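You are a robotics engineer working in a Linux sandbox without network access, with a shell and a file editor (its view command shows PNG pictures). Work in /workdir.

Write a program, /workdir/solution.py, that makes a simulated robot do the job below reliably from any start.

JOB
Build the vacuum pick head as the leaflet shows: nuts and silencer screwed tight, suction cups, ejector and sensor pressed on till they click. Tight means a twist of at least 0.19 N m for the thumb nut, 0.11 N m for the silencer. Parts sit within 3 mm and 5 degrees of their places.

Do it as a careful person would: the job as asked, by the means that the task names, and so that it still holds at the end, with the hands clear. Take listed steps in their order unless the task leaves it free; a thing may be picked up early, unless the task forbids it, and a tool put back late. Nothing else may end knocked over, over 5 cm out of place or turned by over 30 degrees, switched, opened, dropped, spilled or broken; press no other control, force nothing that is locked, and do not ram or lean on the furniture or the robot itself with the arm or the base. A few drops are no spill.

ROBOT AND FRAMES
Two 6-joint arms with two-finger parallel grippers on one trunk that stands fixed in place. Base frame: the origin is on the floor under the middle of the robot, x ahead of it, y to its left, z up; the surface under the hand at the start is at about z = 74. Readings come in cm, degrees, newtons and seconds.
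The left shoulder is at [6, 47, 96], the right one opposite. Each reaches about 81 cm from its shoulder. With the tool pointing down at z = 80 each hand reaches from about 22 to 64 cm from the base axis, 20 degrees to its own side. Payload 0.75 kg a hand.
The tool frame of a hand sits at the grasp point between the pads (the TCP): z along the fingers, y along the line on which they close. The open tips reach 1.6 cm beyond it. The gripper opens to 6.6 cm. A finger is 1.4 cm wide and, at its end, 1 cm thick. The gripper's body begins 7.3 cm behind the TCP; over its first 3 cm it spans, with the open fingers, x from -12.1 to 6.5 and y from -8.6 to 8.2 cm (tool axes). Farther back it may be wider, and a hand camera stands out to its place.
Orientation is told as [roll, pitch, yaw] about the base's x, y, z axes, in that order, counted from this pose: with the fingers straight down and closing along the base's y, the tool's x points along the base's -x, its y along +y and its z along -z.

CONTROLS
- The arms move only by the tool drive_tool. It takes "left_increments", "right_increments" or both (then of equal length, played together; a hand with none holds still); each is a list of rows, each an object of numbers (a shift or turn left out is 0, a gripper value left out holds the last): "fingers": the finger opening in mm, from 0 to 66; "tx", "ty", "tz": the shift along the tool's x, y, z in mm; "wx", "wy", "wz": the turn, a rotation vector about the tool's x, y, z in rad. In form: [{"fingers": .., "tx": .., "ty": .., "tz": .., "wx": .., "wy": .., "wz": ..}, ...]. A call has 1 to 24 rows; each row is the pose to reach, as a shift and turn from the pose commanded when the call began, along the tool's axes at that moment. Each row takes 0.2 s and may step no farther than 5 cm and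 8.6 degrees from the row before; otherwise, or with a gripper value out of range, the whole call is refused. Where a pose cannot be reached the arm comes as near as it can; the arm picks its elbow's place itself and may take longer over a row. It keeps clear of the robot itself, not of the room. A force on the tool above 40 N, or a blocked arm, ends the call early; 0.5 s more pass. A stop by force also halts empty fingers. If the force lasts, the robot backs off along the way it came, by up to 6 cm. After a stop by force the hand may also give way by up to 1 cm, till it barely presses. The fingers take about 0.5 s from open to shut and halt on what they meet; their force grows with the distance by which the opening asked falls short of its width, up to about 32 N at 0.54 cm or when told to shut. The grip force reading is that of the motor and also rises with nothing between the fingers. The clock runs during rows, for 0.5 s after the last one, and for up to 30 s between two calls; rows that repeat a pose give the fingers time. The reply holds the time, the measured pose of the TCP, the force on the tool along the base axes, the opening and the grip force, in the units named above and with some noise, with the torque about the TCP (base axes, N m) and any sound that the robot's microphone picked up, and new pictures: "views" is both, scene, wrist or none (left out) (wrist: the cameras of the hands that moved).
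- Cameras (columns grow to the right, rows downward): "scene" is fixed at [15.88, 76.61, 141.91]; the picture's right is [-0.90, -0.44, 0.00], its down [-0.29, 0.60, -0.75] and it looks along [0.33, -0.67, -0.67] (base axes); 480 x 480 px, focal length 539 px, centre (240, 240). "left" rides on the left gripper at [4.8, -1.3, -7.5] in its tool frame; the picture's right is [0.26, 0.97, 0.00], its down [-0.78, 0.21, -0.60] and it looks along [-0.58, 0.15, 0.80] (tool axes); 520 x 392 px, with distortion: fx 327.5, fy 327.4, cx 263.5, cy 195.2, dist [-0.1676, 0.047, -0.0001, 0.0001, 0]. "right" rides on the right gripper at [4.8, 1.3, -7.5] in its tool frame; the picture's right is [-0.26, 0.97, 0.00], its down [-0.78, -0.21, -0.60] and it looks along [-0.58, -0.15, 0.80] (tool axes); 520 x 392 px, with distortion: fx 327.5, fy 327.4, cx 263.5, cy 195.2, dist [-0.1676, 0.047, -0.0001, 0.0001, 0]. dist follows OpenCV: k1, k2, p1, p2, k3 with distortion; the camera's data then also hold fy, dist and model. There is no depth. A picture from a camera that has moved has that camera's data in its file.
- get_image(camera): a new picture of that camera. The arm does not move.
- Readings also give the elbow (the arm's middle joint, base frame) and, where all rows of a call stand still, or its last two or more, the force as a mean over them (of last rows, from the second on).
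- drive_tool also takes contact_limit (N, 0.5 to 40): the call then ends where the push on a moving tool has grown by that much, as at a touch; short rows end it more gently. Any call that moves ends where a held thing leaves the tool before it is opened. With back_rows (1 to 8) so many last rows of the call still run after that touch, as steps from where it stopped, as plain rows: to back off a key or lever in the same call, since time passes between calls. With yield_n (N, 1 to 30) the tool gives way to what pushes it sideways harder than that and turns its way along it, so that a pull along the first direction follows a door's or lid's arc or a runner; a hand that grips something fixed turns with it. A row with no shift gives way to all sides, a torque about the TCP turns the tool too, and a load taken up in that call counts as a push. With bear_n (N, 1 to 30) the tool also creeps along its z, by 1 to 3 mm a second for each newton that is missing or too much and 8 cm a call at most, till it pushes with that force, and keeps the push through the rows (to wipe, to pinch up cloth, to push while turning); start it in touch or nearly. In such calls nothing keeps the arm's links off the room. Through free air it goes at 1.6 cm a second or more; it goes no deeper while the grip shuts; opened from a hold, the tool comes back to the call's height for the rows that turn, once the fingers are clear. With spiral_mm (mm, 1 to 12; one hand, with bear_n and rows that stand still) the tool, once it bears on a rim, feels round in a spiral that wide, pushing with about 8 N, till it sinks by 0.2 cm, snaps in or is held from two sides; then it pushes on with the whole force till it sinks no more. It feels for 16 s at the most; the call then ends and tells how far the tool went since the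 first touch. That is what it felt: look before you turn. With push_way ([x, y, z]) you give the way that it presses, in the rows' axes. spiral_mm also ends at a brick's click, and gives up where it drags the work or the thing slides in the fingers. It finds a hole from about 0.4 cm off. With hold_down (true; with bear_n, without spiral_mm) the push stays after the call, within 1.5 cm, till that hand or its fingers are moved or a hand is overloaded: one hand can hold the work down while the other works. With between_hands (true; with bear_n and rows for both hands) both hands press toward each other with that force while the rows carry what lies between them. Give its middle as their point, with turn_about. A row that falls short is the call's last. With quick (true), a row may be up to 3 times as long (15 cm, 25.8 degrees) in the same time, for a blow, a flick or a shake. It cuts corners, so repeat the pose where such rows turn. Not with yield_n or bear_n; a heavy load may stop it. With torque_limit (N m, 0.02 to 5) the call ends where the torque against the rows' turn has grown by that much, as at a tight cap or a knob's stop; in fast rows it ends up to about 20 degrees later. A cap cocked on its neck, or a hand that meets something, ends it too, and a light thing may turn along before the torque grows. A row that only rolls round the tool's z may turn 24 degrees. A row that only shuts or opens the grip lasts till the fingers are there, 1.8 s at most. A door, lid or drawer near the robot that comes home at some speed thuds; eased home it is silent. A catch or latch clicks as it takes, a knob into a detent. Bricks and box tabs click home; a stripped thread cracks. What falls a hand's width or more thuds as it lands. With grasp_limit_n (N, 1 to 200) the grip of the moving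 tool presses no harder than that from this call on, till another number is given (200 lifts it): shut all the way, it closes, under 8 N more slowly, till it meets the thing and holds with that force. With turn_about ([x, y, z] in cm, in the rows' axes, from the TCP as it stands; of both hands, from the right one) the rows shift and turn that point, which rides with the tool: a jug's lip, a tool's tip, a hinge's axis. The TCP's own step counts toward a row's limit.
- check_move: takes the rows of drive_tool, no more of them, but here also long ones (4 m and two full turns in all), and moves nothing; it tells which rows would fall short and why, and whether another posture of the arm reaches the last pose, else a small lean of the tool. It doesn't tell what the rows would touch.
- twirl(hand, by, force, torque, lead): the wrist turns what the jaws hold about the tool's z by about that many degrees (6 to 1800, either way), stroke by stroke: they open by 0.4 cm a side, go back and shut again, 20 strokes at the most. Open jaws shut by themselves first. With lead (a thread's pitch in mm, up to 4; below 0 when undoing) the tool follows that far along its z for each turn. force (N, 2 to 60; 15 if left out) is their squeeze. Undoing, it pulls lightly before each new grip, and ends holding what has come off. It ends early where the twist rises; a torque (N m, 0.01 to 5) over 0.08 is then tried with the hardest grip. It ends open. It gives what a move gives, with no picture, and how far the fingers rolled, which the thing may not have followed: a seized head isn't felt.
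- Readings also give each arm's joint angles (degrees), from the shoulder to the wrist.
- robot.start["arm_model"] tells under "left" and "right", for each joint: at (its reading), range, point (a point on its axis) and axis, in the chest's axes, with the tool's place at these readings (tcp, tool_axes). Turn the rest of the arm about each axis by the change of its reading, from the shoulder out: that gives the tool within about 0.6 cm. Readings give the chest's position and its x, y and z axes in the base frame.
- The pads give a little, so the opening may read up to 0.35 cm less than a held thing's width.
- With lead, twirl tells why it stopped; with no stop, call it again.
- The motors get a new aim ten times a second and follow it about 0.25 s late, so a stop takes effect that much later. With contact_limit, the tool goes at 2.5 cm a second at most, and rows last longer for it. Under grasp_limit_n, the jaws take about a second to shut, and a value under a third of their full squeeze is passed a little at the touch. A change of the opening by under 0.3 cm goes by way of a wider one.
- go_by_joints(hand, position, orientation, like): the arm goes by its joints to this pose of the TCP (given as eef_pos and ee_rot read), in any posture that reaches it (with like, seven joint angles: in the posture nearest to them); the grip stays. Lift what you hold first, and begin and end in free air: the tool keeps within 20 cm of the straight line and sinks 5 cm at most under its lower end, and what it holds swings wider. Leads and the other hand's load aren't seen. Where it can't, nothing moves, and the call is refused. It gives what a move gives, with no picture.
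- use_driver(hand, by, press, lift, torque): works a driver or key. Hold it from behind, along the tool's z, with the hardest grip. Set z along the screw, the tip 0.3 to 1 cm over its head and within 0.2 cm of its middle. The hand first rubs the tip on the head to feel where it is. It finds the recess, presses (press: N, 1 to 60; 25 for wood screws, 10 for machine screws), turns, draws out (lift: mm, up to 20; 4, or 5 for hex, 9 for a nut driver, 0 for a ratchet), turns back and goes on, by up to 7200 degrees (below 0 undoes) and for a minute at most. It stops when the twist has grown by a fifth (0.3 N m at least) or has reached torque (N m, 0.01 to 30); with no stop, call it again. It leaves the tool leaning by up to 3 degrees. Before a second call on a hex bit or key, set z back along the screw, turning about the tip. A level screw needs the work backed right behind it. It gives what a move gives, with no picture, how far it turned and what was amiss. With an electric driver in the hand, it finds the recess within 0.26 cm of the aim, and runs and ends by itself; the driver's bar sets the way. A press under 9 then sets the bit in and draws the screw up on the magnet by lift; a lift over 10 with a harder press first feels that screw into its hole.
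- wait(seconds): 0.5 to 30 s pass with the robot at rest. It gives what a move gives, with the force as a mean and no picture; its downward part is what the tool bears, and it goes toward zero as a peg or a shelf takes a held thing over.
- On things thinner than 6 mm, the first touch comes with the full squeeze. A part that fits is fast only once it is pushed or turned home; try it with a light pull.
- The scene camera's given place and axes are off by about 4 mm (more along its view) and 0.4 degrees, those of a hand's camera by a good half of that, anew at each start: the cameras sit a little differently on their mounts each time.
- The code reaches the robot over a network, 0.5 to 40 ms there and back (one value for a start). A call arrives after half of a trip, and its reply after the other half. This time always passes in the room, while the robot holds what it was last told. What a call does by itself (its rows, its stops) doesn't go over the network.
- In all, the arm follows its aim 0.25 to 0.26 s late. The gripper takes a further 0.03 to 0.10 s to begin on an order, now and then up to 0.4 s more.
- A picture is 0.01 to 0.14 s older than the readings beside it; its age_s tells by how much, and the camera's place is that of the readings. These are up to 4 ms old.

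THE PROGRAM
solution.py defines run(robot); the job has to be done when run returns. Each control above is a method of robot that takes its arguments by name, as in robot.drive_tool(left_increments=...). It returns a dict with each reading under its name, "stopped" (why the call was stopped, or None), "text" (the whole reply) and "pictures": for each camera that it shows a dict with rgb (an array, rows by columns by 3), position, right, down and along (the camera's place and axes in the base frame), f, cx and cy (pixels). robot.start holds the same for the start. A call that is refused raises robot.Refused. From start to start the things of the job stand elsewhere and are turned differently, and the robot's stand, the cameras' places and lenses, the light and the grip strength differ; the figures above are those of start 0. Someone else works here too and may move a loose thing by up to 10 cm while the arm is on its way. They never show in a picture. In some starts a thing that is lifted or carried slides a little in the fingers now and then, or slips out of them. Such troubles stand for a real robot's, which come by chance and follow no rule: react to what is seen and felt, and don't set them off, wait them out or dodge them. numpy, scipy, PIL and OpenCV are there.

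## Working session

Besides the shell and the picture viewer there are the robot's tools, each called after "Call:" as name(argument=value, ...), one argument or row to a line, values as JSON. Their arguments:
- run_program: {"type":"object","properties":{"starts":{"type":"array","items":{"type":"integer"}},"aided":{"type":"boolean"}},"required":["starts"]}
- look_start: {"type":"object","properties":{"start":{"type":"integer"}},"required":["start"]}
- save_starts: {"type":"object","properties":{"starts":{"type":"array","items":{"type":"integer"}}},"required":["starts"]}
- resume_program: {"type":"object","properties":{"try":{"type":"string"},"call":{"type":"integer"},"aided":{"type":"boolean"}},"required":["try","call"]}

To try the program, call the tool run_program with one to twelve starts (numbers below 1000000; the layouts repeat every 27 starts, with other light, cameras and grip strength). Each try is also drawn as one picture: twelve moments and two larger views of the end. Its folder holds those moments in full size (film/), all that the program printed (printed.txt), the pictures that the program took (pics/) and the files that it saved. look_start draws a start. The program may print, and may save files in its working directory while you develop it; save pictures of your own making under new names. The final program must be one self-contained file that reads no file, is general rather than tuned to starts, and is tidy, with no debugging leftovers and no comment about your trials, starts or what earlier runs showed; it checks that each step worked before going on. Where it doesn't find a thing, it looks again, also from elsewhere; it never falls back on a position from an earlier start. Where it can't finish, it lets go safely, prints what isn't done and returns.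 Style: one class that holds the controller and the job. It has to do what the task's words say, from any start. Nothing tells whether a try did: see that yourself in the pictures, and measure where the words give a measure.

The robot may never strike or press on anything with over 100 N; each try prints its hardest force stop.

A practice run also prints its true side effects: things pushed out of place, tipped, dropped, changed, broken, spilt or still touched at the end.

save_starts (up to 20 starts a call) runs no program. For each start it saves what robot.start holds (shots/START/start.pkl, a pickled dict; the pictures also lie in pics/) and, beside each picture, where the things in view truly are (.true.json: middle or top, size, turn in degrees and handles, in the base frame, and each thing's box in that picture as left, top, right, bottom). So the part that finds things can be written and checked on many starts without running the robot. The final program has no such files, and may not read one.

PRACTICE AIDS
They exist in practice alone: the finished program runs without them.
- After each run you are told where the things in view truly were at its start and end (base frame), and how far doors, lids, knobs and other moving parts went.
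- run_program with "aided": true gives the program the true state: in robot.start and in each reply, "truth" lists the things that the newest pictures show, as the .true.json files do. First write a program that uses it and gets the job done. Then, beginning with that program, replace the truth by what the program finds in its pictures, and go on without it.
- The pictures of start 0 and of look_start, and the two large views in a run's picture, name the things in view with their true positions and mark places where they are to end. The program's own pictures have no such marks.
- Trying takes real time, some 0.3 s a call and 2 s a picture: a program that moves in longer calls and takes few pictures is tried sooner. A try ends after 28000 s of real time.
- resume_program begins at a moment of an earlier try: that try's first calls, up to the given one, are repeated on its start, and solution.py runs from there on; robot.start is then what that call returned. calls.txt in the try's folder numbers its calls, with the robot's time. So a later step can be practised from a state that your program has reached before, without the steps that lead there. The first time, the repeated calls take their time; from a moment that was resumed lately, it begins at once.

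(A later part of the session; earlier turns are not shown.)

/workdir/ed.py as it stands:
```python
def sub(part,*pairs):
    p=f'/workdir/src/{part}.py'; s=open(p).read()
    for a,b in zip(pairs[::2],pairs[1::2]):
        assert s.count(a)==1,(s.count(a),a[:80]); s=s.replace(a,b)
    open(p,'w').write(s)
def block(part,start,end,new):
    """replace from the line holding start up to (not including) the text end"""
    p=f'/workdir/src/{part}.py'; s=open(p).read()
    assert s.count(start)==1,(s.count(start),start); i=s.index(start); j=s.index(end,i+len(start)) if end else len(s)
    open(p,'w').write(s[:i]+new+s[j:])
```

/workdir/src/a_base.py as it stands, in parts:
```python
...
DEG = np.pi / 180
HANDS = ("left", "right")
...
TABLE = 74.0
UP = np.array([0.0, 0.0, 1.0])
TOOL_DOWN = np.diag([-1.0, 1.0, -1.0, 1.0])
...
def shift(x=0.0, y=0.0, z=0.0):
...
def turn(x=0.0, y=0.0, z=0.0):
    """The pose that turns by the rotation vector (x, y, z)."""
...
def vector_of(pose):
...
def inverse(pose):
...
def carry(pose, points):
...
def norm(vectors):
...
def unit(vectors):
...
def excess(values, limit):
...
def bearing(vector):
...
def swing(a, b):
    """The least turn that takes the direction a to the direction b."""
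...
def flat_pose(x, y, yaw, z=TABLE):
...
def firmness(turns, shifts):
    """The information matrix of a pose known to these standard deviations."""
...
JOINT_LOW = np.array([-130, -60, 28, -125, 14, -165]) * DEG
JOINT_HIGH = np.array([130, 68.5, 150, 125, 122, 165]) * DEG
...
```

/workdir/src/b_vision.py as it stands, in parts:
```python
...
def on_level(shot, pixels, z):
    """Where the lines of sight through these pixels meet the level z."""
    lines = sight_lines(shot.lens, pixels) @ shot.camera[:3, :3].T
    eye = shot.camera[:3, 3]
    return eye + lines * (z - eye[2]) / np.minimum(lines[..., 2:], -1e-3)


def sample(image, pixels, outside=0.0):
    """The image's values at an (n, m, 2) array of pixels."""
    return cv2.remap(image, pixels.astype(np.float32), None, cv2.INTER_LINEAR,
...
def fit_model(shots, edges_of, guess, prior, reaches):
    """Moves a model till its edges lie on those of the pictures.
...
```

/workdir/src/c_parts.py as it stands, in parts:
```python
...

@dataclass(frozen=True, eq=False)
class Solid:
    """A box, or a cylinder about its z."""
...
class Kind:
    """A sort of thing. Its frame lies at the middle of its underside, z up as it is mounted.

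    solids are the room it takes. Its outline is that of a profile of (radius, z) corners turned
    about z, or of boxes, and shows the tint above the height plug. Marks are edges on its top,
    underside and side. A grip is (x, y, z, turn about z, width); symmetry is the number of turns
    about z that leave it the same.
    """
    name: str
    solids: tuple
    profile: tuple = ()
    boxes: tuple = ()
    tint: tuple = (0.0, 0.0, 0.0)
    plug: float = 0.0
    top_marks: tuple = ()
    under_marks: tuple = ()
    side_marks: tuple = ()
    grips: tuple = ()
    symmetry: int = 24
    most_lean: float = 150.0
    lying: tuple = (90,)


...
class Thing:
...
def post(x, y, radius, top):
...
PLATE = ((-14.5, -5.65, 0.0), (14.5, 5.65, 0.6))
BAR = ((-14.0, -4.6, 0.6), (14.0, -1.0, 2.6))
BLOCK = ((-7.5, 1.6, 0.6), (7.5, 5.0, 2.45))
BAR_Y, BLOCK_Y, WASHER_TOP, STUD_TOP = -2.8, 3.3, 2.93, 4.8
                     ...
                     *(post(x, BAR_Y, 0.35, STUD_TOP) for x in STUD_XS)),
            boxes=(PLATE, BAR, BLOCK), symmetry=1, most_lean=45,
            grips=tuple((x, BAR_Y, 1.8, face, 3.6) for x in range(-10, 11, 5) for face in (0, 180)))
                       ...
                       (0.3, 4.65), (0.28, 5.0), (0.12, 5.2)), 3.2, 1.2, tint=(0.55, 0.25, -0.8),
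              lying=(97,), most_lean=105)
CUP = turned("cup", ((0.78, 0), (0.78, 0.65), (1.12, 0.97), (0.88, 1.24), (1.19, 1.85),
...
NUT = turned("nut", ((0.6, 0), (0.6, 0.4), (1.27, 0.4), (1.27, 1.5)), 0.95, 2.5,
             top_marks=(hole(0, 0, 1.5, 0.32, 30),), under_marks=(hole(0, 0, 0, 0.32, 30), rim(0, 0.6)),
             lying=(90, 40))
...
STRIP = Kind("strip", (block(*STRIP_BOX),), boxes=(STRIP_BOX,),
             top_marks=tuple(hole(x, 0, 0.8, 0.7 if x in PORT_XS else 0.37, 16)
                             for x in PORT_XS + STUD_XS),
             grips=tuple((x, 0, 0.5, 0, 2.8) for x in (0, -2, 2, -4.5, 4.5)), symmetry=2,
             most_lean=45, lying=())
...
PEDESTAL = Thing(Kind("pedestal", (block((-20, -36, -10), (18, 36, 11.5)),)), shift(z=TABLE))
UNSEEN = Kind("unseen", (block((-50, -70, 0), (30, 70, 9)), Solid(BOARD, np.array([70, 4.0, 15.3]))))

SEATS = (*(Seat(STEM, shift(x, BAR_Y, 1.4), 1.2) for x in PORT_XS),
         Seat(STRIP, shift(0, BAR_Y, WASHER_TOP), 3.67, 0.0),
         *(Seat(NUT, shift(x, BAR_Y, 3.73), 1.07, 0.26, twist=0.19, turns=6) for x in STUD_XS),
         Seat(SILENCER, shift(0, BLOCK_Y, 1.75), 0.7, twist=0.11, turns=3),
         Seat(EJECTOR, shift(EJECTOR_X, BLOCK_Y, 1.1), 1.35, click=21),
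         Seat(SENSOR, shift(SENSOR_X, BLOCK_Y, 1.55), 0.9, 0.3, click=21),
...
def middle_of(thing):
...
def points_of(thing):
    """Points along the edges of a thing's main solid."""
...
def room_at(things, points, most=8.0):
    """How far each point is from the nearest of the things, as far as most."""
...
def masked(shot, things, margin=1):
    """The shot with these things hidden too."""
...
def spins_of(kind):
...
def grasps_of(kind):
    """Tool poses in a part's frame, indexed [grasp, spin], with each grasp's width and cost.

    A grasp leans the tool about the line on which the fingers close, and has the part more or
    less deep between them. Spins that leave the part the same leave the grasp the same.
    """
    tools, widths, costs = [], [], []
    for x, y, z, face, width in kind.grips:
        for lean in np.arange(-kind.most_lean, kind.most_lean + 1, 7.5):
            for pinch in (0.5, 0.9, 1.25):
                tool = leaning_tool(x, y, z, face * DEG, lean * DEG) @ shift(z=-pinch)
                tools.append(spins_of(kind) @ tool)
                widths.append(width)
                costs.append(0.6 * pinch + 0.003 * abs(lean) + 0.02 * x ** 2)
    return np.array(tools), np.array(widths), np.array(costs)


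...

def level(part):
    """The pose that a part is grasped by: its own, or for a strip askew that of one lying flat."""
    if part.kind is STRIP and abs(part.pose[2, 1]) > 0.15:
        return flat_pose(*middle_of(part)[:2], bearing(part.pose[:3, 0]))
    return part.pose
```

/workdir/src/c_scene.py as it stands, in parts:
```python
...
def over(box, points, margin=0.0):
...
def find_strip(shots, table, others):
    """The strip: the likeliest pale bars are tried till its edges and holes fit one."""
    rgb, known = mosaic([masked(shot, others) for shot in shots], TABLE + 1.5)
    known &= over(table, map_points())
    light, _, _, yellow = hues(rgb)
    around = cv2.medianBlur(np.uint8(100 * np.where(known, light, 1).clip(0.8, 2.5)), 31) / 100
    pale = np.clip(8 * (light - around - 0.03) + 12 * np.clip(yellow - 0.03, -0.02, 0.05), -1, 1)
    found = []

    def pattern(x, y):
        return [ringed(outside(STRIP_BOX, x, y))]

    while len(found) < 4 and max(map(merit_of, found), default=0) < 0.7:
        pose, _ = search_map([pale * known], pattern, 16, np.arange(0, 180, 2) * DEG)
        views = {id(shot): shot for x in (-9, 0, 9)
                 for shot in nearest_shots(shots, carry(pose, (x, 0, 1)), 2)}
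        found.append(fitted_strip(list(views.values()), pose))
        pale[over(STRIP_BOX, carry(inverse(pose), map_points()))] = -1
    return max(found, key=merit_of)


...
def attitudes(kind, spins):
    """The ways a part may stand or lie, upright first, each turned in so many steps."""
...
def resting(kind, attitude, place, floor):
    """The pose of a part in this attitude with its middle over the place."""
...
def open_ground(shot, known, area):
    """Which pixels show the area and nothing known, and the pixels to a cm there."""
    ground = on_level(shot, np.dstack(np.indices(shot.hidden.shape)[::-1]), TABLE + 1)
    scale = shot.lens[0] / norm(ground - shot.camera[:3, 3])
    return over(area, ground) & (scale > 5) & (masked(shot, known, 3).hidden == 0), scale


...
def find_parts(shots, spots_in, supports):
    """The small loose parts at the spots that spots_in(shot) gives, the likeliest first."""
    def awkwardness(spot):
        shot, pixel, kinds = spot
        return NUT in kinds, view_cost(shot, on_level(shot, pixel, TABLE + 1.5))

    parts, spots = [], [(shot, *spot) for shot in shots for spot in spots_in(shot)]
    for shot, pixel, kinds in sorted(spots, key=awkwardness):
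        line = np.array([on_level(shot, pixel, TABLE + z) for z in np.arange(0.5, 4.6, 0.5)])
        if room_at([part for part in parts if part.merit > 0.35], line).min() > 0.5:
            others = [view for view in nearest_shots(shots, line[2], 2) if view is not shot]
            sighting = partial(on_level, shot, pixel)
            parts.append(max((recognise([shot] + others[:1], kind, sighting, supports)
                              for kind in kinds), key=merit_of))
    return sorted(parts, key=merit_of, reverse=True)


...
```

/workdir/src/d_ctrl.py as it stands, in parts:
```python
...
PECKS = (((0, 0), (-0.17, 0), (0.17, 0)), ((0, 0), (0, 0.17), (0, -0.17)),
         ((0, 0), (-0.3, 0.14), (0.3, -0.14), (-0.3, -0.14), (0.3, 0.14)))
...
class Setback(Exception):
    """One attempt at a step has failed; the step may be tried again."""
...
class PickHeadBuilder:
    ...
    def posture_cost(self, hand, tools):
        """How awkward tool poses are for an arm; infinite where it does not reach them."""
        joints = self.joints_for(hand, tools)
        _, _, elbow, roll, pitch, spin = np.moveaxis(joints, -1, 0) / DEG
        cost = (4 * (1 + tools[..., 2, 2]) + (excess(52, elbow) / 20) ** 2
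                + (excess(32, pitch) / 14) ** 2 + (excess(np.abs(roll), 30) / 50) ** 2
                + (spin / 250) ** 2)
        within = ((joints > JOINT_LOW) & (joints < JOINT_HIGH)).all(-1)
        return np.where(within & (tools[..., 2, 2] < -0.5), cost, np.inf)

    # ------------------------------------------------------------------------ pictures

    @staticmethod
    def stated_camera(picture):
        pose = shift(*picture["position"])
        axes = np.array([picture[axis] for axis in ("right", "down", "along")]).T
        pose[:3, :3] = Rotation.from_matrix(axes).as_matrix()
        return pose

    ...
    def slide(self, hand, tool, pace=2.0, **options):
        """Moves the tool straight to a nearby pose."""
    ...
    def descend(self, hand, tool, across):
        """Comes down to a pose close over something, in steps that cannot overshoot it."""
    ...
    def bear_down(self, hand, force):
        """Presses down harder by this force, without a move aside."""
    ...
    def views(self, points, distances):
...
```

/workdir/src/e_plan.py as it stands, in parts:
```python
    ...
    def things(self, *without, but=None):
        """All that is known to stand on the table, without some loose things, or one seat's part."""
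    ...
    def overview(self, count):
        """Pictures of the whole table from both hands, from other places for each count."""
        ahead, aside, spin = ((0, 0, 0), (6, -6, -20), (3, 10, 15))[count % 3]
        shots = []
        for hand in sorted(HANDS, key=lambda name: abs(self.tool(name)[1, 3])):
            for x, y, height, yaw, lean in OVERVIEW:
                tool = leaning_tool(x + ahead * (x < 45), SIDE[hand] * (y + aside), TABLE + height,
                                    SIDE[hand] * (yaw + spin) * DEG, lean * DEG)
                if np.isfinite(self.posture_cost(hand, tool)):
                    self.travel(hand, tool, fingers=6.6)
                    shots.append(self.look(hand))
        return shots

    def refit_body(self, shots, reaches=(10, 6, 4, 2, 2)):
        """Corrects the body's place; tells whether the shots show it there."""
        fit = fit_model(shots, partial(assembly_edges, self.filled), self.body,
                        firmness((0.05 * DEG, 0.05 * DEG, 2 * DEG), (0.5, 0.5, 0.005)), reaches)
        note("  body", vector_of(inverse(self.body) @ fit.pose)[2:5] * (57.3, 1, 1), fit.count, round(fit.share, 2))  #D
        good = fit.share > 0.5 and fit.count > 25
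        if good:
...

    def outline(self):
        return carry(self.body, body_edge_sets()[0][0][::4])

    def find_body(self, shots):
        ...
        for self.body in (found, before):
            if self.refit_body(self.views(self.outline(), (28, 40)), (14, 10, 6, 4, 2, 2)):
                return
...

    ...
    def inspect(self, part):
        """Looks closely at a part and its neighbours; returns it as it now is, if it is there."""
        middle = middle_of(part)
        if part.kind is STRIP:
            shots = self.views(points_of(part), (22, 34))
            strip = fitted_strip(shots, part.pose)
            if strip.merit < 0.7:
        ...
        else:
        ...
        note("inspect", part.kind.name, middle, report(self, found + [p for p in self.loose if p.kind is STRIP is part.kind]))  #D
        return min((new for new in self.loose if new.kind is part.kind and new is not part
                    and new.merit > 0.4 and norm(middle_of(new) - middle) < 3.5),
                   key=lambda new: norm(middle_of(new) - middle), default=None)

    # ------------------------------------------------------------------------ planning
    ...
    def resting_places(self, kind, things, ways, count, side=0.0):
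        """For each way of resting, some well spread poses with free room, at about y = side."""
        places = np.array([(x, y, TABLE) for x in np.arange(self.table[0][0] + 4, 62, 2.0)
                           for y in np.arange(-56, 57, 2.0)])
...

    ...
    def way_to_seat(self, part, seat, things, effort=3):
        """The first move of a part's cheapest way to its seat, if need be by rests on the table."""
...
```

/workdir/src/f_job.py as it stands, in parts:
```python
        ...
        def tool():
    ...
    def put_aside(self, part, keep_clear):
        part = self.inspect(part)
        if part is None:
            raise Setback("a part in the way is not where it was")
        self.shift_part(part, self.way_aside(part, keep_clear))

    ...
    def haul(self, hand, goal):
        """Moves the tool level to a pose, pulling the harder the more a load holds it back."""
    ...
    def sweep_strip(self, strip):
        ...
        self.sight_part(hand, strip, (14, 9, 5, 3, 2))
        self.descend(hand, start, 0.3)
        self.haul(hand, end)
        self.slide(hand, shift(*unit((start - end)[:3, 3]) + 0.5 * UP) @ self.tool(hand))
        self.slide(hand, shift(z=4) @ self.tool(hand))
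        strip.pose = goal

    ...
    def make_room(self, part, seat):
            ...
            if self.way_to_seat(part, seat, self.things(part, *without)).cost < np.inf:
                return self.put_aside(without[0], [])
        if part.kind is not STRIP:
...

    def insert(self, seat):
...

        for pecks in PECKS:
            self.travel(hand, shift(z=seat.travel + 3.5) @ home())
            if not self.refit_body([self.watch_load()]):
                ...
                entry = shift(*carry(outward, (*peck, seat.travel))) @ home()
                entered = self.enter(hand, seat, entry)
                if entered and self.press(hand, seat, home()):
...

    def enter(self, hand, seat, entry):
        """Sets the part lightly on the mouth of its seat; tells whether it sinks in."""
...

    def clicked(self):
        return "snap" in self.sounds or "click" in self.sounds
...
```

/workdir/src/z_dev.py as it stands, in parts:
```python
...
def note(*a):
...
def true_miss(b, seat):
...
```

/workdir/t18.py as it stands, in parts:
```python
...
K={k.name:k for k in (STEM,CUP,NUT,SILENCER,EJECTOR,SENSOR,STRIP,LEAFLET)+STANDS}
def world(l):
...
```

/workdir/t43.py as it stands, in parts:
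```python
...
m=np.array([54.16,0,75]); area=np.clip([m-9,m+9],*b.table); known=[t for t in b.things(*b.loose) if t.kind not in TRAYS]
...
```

```bash
cd /workdir && python3 - <<'E'
from ed import *
# coverage
sub('e_plan','((0, 0, 0), (6, -6, -20), (3, 10, 15))','((0, 0, 0), (0, -4, 20), (2, 2, -15))',
'''            shots = self.views(points_of(part), (22, 34))
''','''            shots = self.views(points_of(part), (22, 34))
''',
'''        return min((new for new in self.loose if new.kind is part.kind and new is not part
                    and new.merit > 0.4 and norm(middle_of(new) - middle) < 3.5),
                   key=lambda new: norm(middle_of(new) - middle), default=None)
''','''        again = [new for new in self.loose if new.kind is part.kind and new is not part
                 and new.merit > 0.4 and norm(middle_of(new) - middle) < 12]
        if not again:
            raise Setback(f"the {part.kind.name} is not where it was")
        return min(again, key=lambda new: norm(middle_of(new) - middle))
''' if False else '''        again = [new for new in self.loose if new.kind is part.kind and new is not part
                 and new.merit > 0.4 and (new.kind is STRIP or norm(middle_of(new) - middle) < 3.5)]
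        if not again:
            raise Setback(f"the {part.kind.name} is not where it was")
        return min(again, key=lambda new: norm(middle_of(new) - middle))
''','''returns it as it now is, if it is there."""''','''returns it as it now is."""''',
'np.arange(self.table[0][0] + 4, 62, 2.0)','np.arange(max(self.table[0][0] + 4, 28), 62, 2.0)')
block('e_plan','    def refit_body(','    def outline(','''    def refit_body(self, shots):
        """Corrects the body's place; tells whether the shots show it about there."""
        for reaches in ((10, 6, 4, 2, 2), (22, 15, 10, 6, 4, 2, 2)):
            fit = fit_model(shots, partial(assembly_edges, self.filled), self.body,
                            firmness((0.05 * DEG, 0.05 * DEG, 2 * DEG), (0.5, 0.5, 0.005)), reaches)
            note("  body", vector_of(inverse(self.body) @ fit.pose)[2:5] * (57.3, 1, 1), fit.count, round(fit.share, 2))  #D
            if fit.share > 0.55 and fit.count > 25:
                self.body = flat_pose(*fit.pose[:2, 3], bearing(fit.pose[:3, 0]))
                return True
        return False

''')
sub('e_plan','self.refit_body(self.views(self.outline(), (28, 40)), (14, 10, 6, 4, 2, 2))','self.refit_body(self.views(self.outline(), (28, 40)))')
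sub('f_job','''        part = self.inspect(part)
        if part is None:
            raise Setback("a part in the way is not where it was")
''','''        part = self.inspect(part)
''','''            part = self.inspect(part)
            if part is None:
                raise Setback(f"the {seat.kind.name} is not where it was")
''','''            part = self.inspect(part)
''','return self.put_aside(without[0], [])','return self.put_aside(without[0], [Thing(CLEARING, shift(*middle_of(part)[:2], TABLE))])',
'''        self.descend(hand, start, 0.3)
        self.haul(hand, end)
''','''        self.descend(hand, start, 0.3)
        self.slide(hand, shift(z=-0.5) @ start, 0.3)
        self.haul(hand, shift(z=-0.5) @ end)
''','shift(*unit((start - end)[:3, 3]) + 0.5 * UP)','shift(*unit((start - end)[:3, 3]) + UP)')
sub('c_parts','UNSEEN = Kind(','CLEARING = Kind("clearing", (post(0, 0, 16, 5),))\nUNSEEN = Kind(',
'shift(0, BLOCK_Y, 1.75), 0.7, twist','shift(0, BLOCK_Y, 1.75), 0.7, 0.22, twist','boxes=(PLATE, BAR, BLOCK), symmetry=1, most_lean=45,','boxes=(PLATE, BAR, BLOCK), symmetry=1, most_lean=45, lying=(),')
block('f_job','    def enter(','    def clicked(','''    def enter(self, hand, seat, entry, rims):
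        """Sets the part lightly on the mouth of its seat; tells whether it sinks in.

        rims holds the heights at which it has come to rest so far; a new one is added.
        """
        def height():
            return self.tool(hand)[2, 3] - entry[2, 3]

        def sunk():
            return self.clicked() or height() < min(max(rims), 0.15) - seat.depth

        self.sounds = ""
        self.descend(hand, shift(z=0.35) @ entry, 0.08)
        if not seat.depth:
            return True
        before = self.tool(hand)[:3, 3] - entry[:3, 3]  #D
        stopped = self.slide(hand, shift(z=-0.1) @ entry, 0.25, push=-4 * UP, rest=2)["stopped"]
        first = height()  #D
        for most in (np.inf, -0.15):
            if not stopped and not sunk() and height() < most:
                stopped = self.bear_down(hand, 3.5)["stopped"]
        note("  peck", seat.kind.name, before, first, self.tool(hand)[:3, 3] - entry[:3, 3], self.sounds, true_miss(self, seat), sunk())  #D
        if stopped:
            raise Setback("the arm was stopped at the seat: " + stopped)
        rims.append(height())
        return sunk()

''')
sub('f_job','entered = self.enter(hand, seat, entry)','entered = self.enter(hand, seat, entry, rims)','''        for pecks in PECKS:
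''','''        rims = [0.0]
        for pecks in PECKS:
''')
block('d_ctrl','        _, _, elbow, roll, pitch, spin =','    # ------------------------------------------------------------------------ pictures','''        _, _, elbow, roll, pitch, spin = np.moveaxis(joints, -1, 0) / DEG
        spare = np.minimum(joints - JOINT_LOW, JOINT_HIGH - joints).min(-1) / DEG
        lean = 1 + tools[..., 2, 2]
        cost = (4 * lean + 25 * excess(lean, 0.45) + (excess(52, elbow) / 20) ** 2
                + (excess(32, pitch) / 14) ** 2 + (excess(np.abs(roll), 30) / 50) ** 2
                + (spin / 250) ** 2 + excess(3, spare))
        return np.where((spare > 0) & (lean < 0.6), cost, np.inf)

''')
block('c_parts','    tools, widths, costs = [], [], []','def level(','''    grips = [(flat_pose(x, y, face * DEG, z), width, lean, 0.003 * abs(lean) + 0.02 * x ** 2)
             for x, y, z, face, width in kind.grips
             for lean in np.arange(-kind.most_lean, kind.most_lean + 1, 7.5)]
    if kind.lying:
        grips += [(kind.solids[0].pose @ turn(np.pi / 2), 2 * kind.solids[0].half[2], lean, 8.0)
                  for lean in np.arange(0, 360 / kind.symmetry, 7.5)]
    grasps = [(spins_of(kind) @ grip @ turn(y=-lean * DEG) @ TOOL_DOWN @ shift(z=-pinch), width,
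               cost + 0.6 * pinch) for grip, width, lean, cost in grips for pinch in (0.5, 0.9, 1.25)]
    return tuple(map(np.array, zip(*grasps)))


def seated(kind, held):
    """A part's pose in the tool's axes, once the flat pads have centred and aligned it."""
    closing = held[1, :3]
    endwise = abs(closing[2]) > 0.7
    across = closing * (np.eye(3)[np.abs(closing).argmax()] if endwise or not kind.profile
                        else (1, 1, 0))
    grip = kind.solids[0].pose[:3, 3] if endwise else kind.grips[0][:3]
    pose = held @ swing(across, closing)
    return shift(*carry(held, grip) * (1, 0, 1) - carry(pose, grip)) @ pose


''')
sub('c_parts','''less deep between them. Spins that leave the part the same leave the grasp the same.''','''less deep between them. Spins that leave the part the same leave the grasp the same. At a
    pinch, a part that lies may be taken by its two ends.''')
sub('c_scene','''    found = []
    for attitude in attitudes(kind, 12):
        if attitude[2, 2] < 0.99 and max(map(merit_of, found)) > 0.8:
            break
''','''    found, usual = [], attitudes(kind, 12)
    between = [turn(z=15 * DEG) @ attitude for attitude in usual if abs(attitude[2, 2]) < 0.99]
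    for i, attitude in enumerate(usual + between * (kind is not NUT)):
        if attitude[2, 2] < 0.99 and max(map(merit_of, found)) > (0.8 if i < len(usual) else 0.62):
            break
''','''        if room_at([part for part in parts if part.merit > 0.35], line).min() > 0.5:
''','''        if room_at([part for part in parts if part.merit > 0.55], line).min() > 0.5:
''','''    return sorted(parts, key=merit_of, reverse=True)
''','''    parts.sort(key=merit_of, reverse=True)
    return [part for i, part in enumerate(parts) if room_at(parts[:i], middle_of(part)) > 0.5]
''','''    ground = on_level(shot, np.dstack(np.indices(shot.hidden.shape)[::-1]), TABLE + 1)
    scale = shot.lens[0] / norm(ground - shot.camera[:3, 3])
    return over(area, ground) & (scale > 5) & (masked(shot, known, 3).hidden == 0), scale
''','''    eye = shot.camera[:3, 3]
    rays = on_level(shot, np.dstack(np.indices(shot.hidden.shape)[::-1]), TABLE + 1) - eye
    within = over(area, eye + rays) | over(area, eye + rays * (1 + 2.5 / rays[..., 2:]))
    scale = shot.lens[0] / norm(rays)
    return within & (scale > 5) & (masked(shot, known, 3).hidden == 0), scale
''')
E
python3 t43.py | head -3
cat > t44.py <<'E'
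"""how many lying poses have no way to the seat"""
from t18 import *
def one(a):
    l,k=a; b=world(l); b.finished=[]; b.begun=[]; rng=np.random.default_rng(l); K_=K[k]; seat=[s for s in SEATS if s.kind is K_][0]; out=[]
    b.loose=[p for p in b.loose if p.kind is not STRIP]
    while len(out)<6:
        xy=rng.uniform((22,-55),(74,50)); att=turn(z=rng.uniform(0,6.28))@turn(K_.lying[0]*DEG)
        p=Thing(K_,resting(K_,att,xy,TABLE))
        if room_at(b.things(),points_of(p)).min()<.5 or min(norm(xy-b.shoulder[h][:2]) for h in HANDS)>72: continue
        t=time.time(); m=b.way_to_seat(p,seat,b.things()); w=grasps_of(K_)[1][m.grasp]
        out.append(f'{m.cost:.0f}'+('E' if w!=K_.grips[0][4] and w>2.85 or w<2 and k in('cup','nut') else '')+(f'@{xy.round()}' if m.cost>40 else '')+f'({time.time()-t:.0f}s)')
    return f'L{l} {k} '+' '.join(out)
from multiprocessing import Pool
with Pool(2) as P:
    for o in P.imap(one,[(l,k) for l in (0,5,17) for k in ('stem','silencer','ejector','sensor','cup','nut')]): print(o,flush=True)
E
timeout 550 python3 t44.py
```

```text
[53.15  0.38 75.32] [ 0.95 -0.31  0.02] 0.725079876493489
[53.4   0.37 75.2 ] [ 0.96 -0.26 -0.12] 0.4940214826383311
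[('cup', array([54.16,  8.74, 75.09]), np.float64(0.9999994517948084), np.float64(1.0)), ('silencer', array([53.15,  0.38, 75.31]), np.float64(0.014994417201758772), np.float64(0.7212735205890374))]
L0 stem inf@[23. 30.](0s) 17(5s) 17(6s) 11(6s) inf@[ 58. -14.](0s) inf@[60.  0.](0s)
L0 silencer inf@[23. 30.](0s) 10(6s) 11(8s) 9(2s) 14(8s) 25E(6s)
L0 ejector 12(7s) inf@[23. 30.](0s) 11(8s) 12(9s) 12(9s) 12(9s)
L0 sensor 12(3s) inf@[23. 30.](0s) 16(4s) 12(4s) 12(3s) 11(3s)
L0 cup 5(0s) inf@[23. 30.](0s) 5(0s) 7(0s) 9(8s) 9(9s)
L0 nut 10(9s) inf@[23. 30.](0s) 13(8s) 12(6s) 15(7s) 15(7s)
L5 stem 10(5s) 10(5s) 11(6s) inf@[ 66. -14.](0s) 10(5s) 18(5s)
L5 silencer 8(3s) 13(7s) 13(5s) 9(2s) 24E(6s) 13(5s)
L5 ejector 7(0s) 6(0s) 6(0s) 8(0s) 23E(6s) 7(0s)
L5 sensor 5(0s) 11(2s) 11(2s) 6(0s) 29E(4s) 11(4s)
L5 cup 4(0s) 4(0s) 4(0s) 5(0s) 19E(7s) 5(0s)
L5 nut 10(7s) 10(8s) 9(2s) 11(6s) 25E(7s) 9(7s)
L17 stem inf@[ 66. -38.](0s) inf@[ 41. -32.](0s) 15(6s) inf@[24.  5.](0s) inf@[70. 31.](0s) 9(0s)
L17 silencer 11(8s) 22E(8s) 14(8s) 15(9s) 18(9s) 9(9s)
L17 ejector 13(9s) 20E(10s) 12(10s) 14(9s) 12(9s) 16(9s)
L17 sensor 22E(4s) 13(5s) 16(5s) 9(0s) 22E(4s) 10(5s)
L17 cup 9(0s) 9(10s) 11(10s) 5(0s) 13(9s) 10(10s)
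L17 nut 17(9s) 14(9s) 15(8s) 12(9s) 17(9s) 16(9s)
```

```bash
cd /workdir && python3 - <<'E'
from ed import *
sub('c_parts','''        grips += [(kind.solids[0].pose @ turn(np.pi / 2), 2 * kind.solids[0].half[2], lean, 8.0)
                  for lean in np.arange(0, 360 / kind.symmetry, 7.5)]
    grasps = [(spins_of(kind) @ grip @ turn(y=-lean * DEG) @ TOOL_DOWN @ shift(z=-pinch), width,
               cost + 0.6 * pinch) for grip, width, lean, cost in grips for pinch in (0.5, 0.9, 1.25)]
''','''        endwise = kind.solids[0].pose @ turn(-kind.lying[0] * DEG)
        grips += [(endwise, 2 * kind.solids[0].half[2], lean, 8.0)
                  for lean in (range(-45, 46, 15) if kind.profile else range(0, 180, 10))]
    grasps = [(spins_of(kind) @ grip @ turn(y=-lean * DEG) @ TOOL_DOWN @ shift(-x, 0, -z), width,
               cost + 0.6 * (x + z)) for grip, width, lean, cost in grips for x, z in kind.pinches]
''','''    symmetry: int = 24
''','''    pinches: tuple = PINCHES
    symmetry: int = 24
''','''@dataclass(frozen=True, eq=False)
class Solid:''','''PINCHES = ((0.0, 0.5), (0.0, 0.9), (0.0, 1.25))


@dataclass(frozen=True, eq=False)
class Solid:''','lying=(97,), most_lean=105)','pinches=PINCHES + ((0.45, 1.25),), lying=(97,), most_lean=105)',
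'''A grip is (x, y, z, turn about z, width); symmetry''','''A grip is (x, y, z, turn about z, width), a pinch the (x, z) of the tool that
    is brought to it; symmetry''')
E
sed -i "s/for l in (0,5,17) for k in (.*)\]/for l in (0,5,17,9,13,16) for k in ('stem',)]/" t44.py; timeout 550 python3 t44.py
```

```text
L0 stem inf@[23. 30.](1s) 17(7s) 13(6s) 9(0s) 24E(6s) inf@[60.  0.](0s)
L5 stem 10(7s) 9(0s) 8(0s) 26E(6s) 9(5s) 15(7s)
L17 stem 23E(8s) 23E(7s) 13(7s) 21E(7s) 21E(6s) 7(0s)
L9 stem 22E(8s) 23E(6s) 23E(6s) 23E(7s) 8(0s) 12(6s)
L13 stem 7(0s) 7(0s) 7(0s) 13(6s) 7(0s) 9(6s)
L16 stem 15(8s) 21E(6s) 9(6s) 7(0s) 14(6s) 13(8s)
```

```bash
cd /workdir && ls && ls src old && wc -l src/*.py && cat build.sh
```

```text
__pycache__
an1.py
an2.py
brief.sh
build.sh
calls.py
cc.py
ds.py
ed.py
exp.py
fn.sh
geo.py
lag.py
last.sh
m_body.py
m_fing.py
maps.py
meas.py
off.py
old
pics
pics.py
pk.py
rp.py
runs
shots
show.py
solution.py
src
start0
sv.py
t1.py
t10.py
t11.py
t12.py
t13.py
t14.py
t15.py
t16.py
t17.py
t18.py
t19.py
t2.py
t20.py
t21.py
t22.py
t23.py
t24.py
t25.py
t26.py
t27.py
t28.py
t29.py
t3.py
t30.py
t31.py
t32.py
t33.py
t34.py
t35.py
t36.py
t37.py
t38.py
t39.py
t4.py
t40.py
t41.py
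t42.py
t43.py
t44.py
t5.py
t6.py
t7.py
t8.py
t9.py
tau.py
tmp
tr.py
track.py
old:
src1
src_028
src_029
src_ctx5
x

src:
a_base.py
b_vision.py
c_parts.py
c_scene.py
d_ctrl.py
e_plan.py
f_job.py
x_probe.py
z_dev.py
   172 src/a_base.py
   184 src/b_vision.py
   480 src/c_parts.py
   334 src/c_scene.py
   502 src/d_ctrl.py
   281 src/e_plan.py
   505 src/f_job.py
    17 src/x_probe.py
    90 src/z_dev.py
  2565 total
#!/bin/bash
# build.sh dev [extra parts] | final  -> solution.py
cd /workdir; out=solution.py; : > $out; mode=$1; shift
for p in a_base b_vision c_parts c_scene d_ctrl e_plan f_job "$@"; do cat src/$p.py >> $out; done
if [ "$mode" = final ]; then sed -i '/#D$/d' $out; else cat src/z_dev.py >> $out; fi
python3 -m py_compile $out && wc -l $out
```

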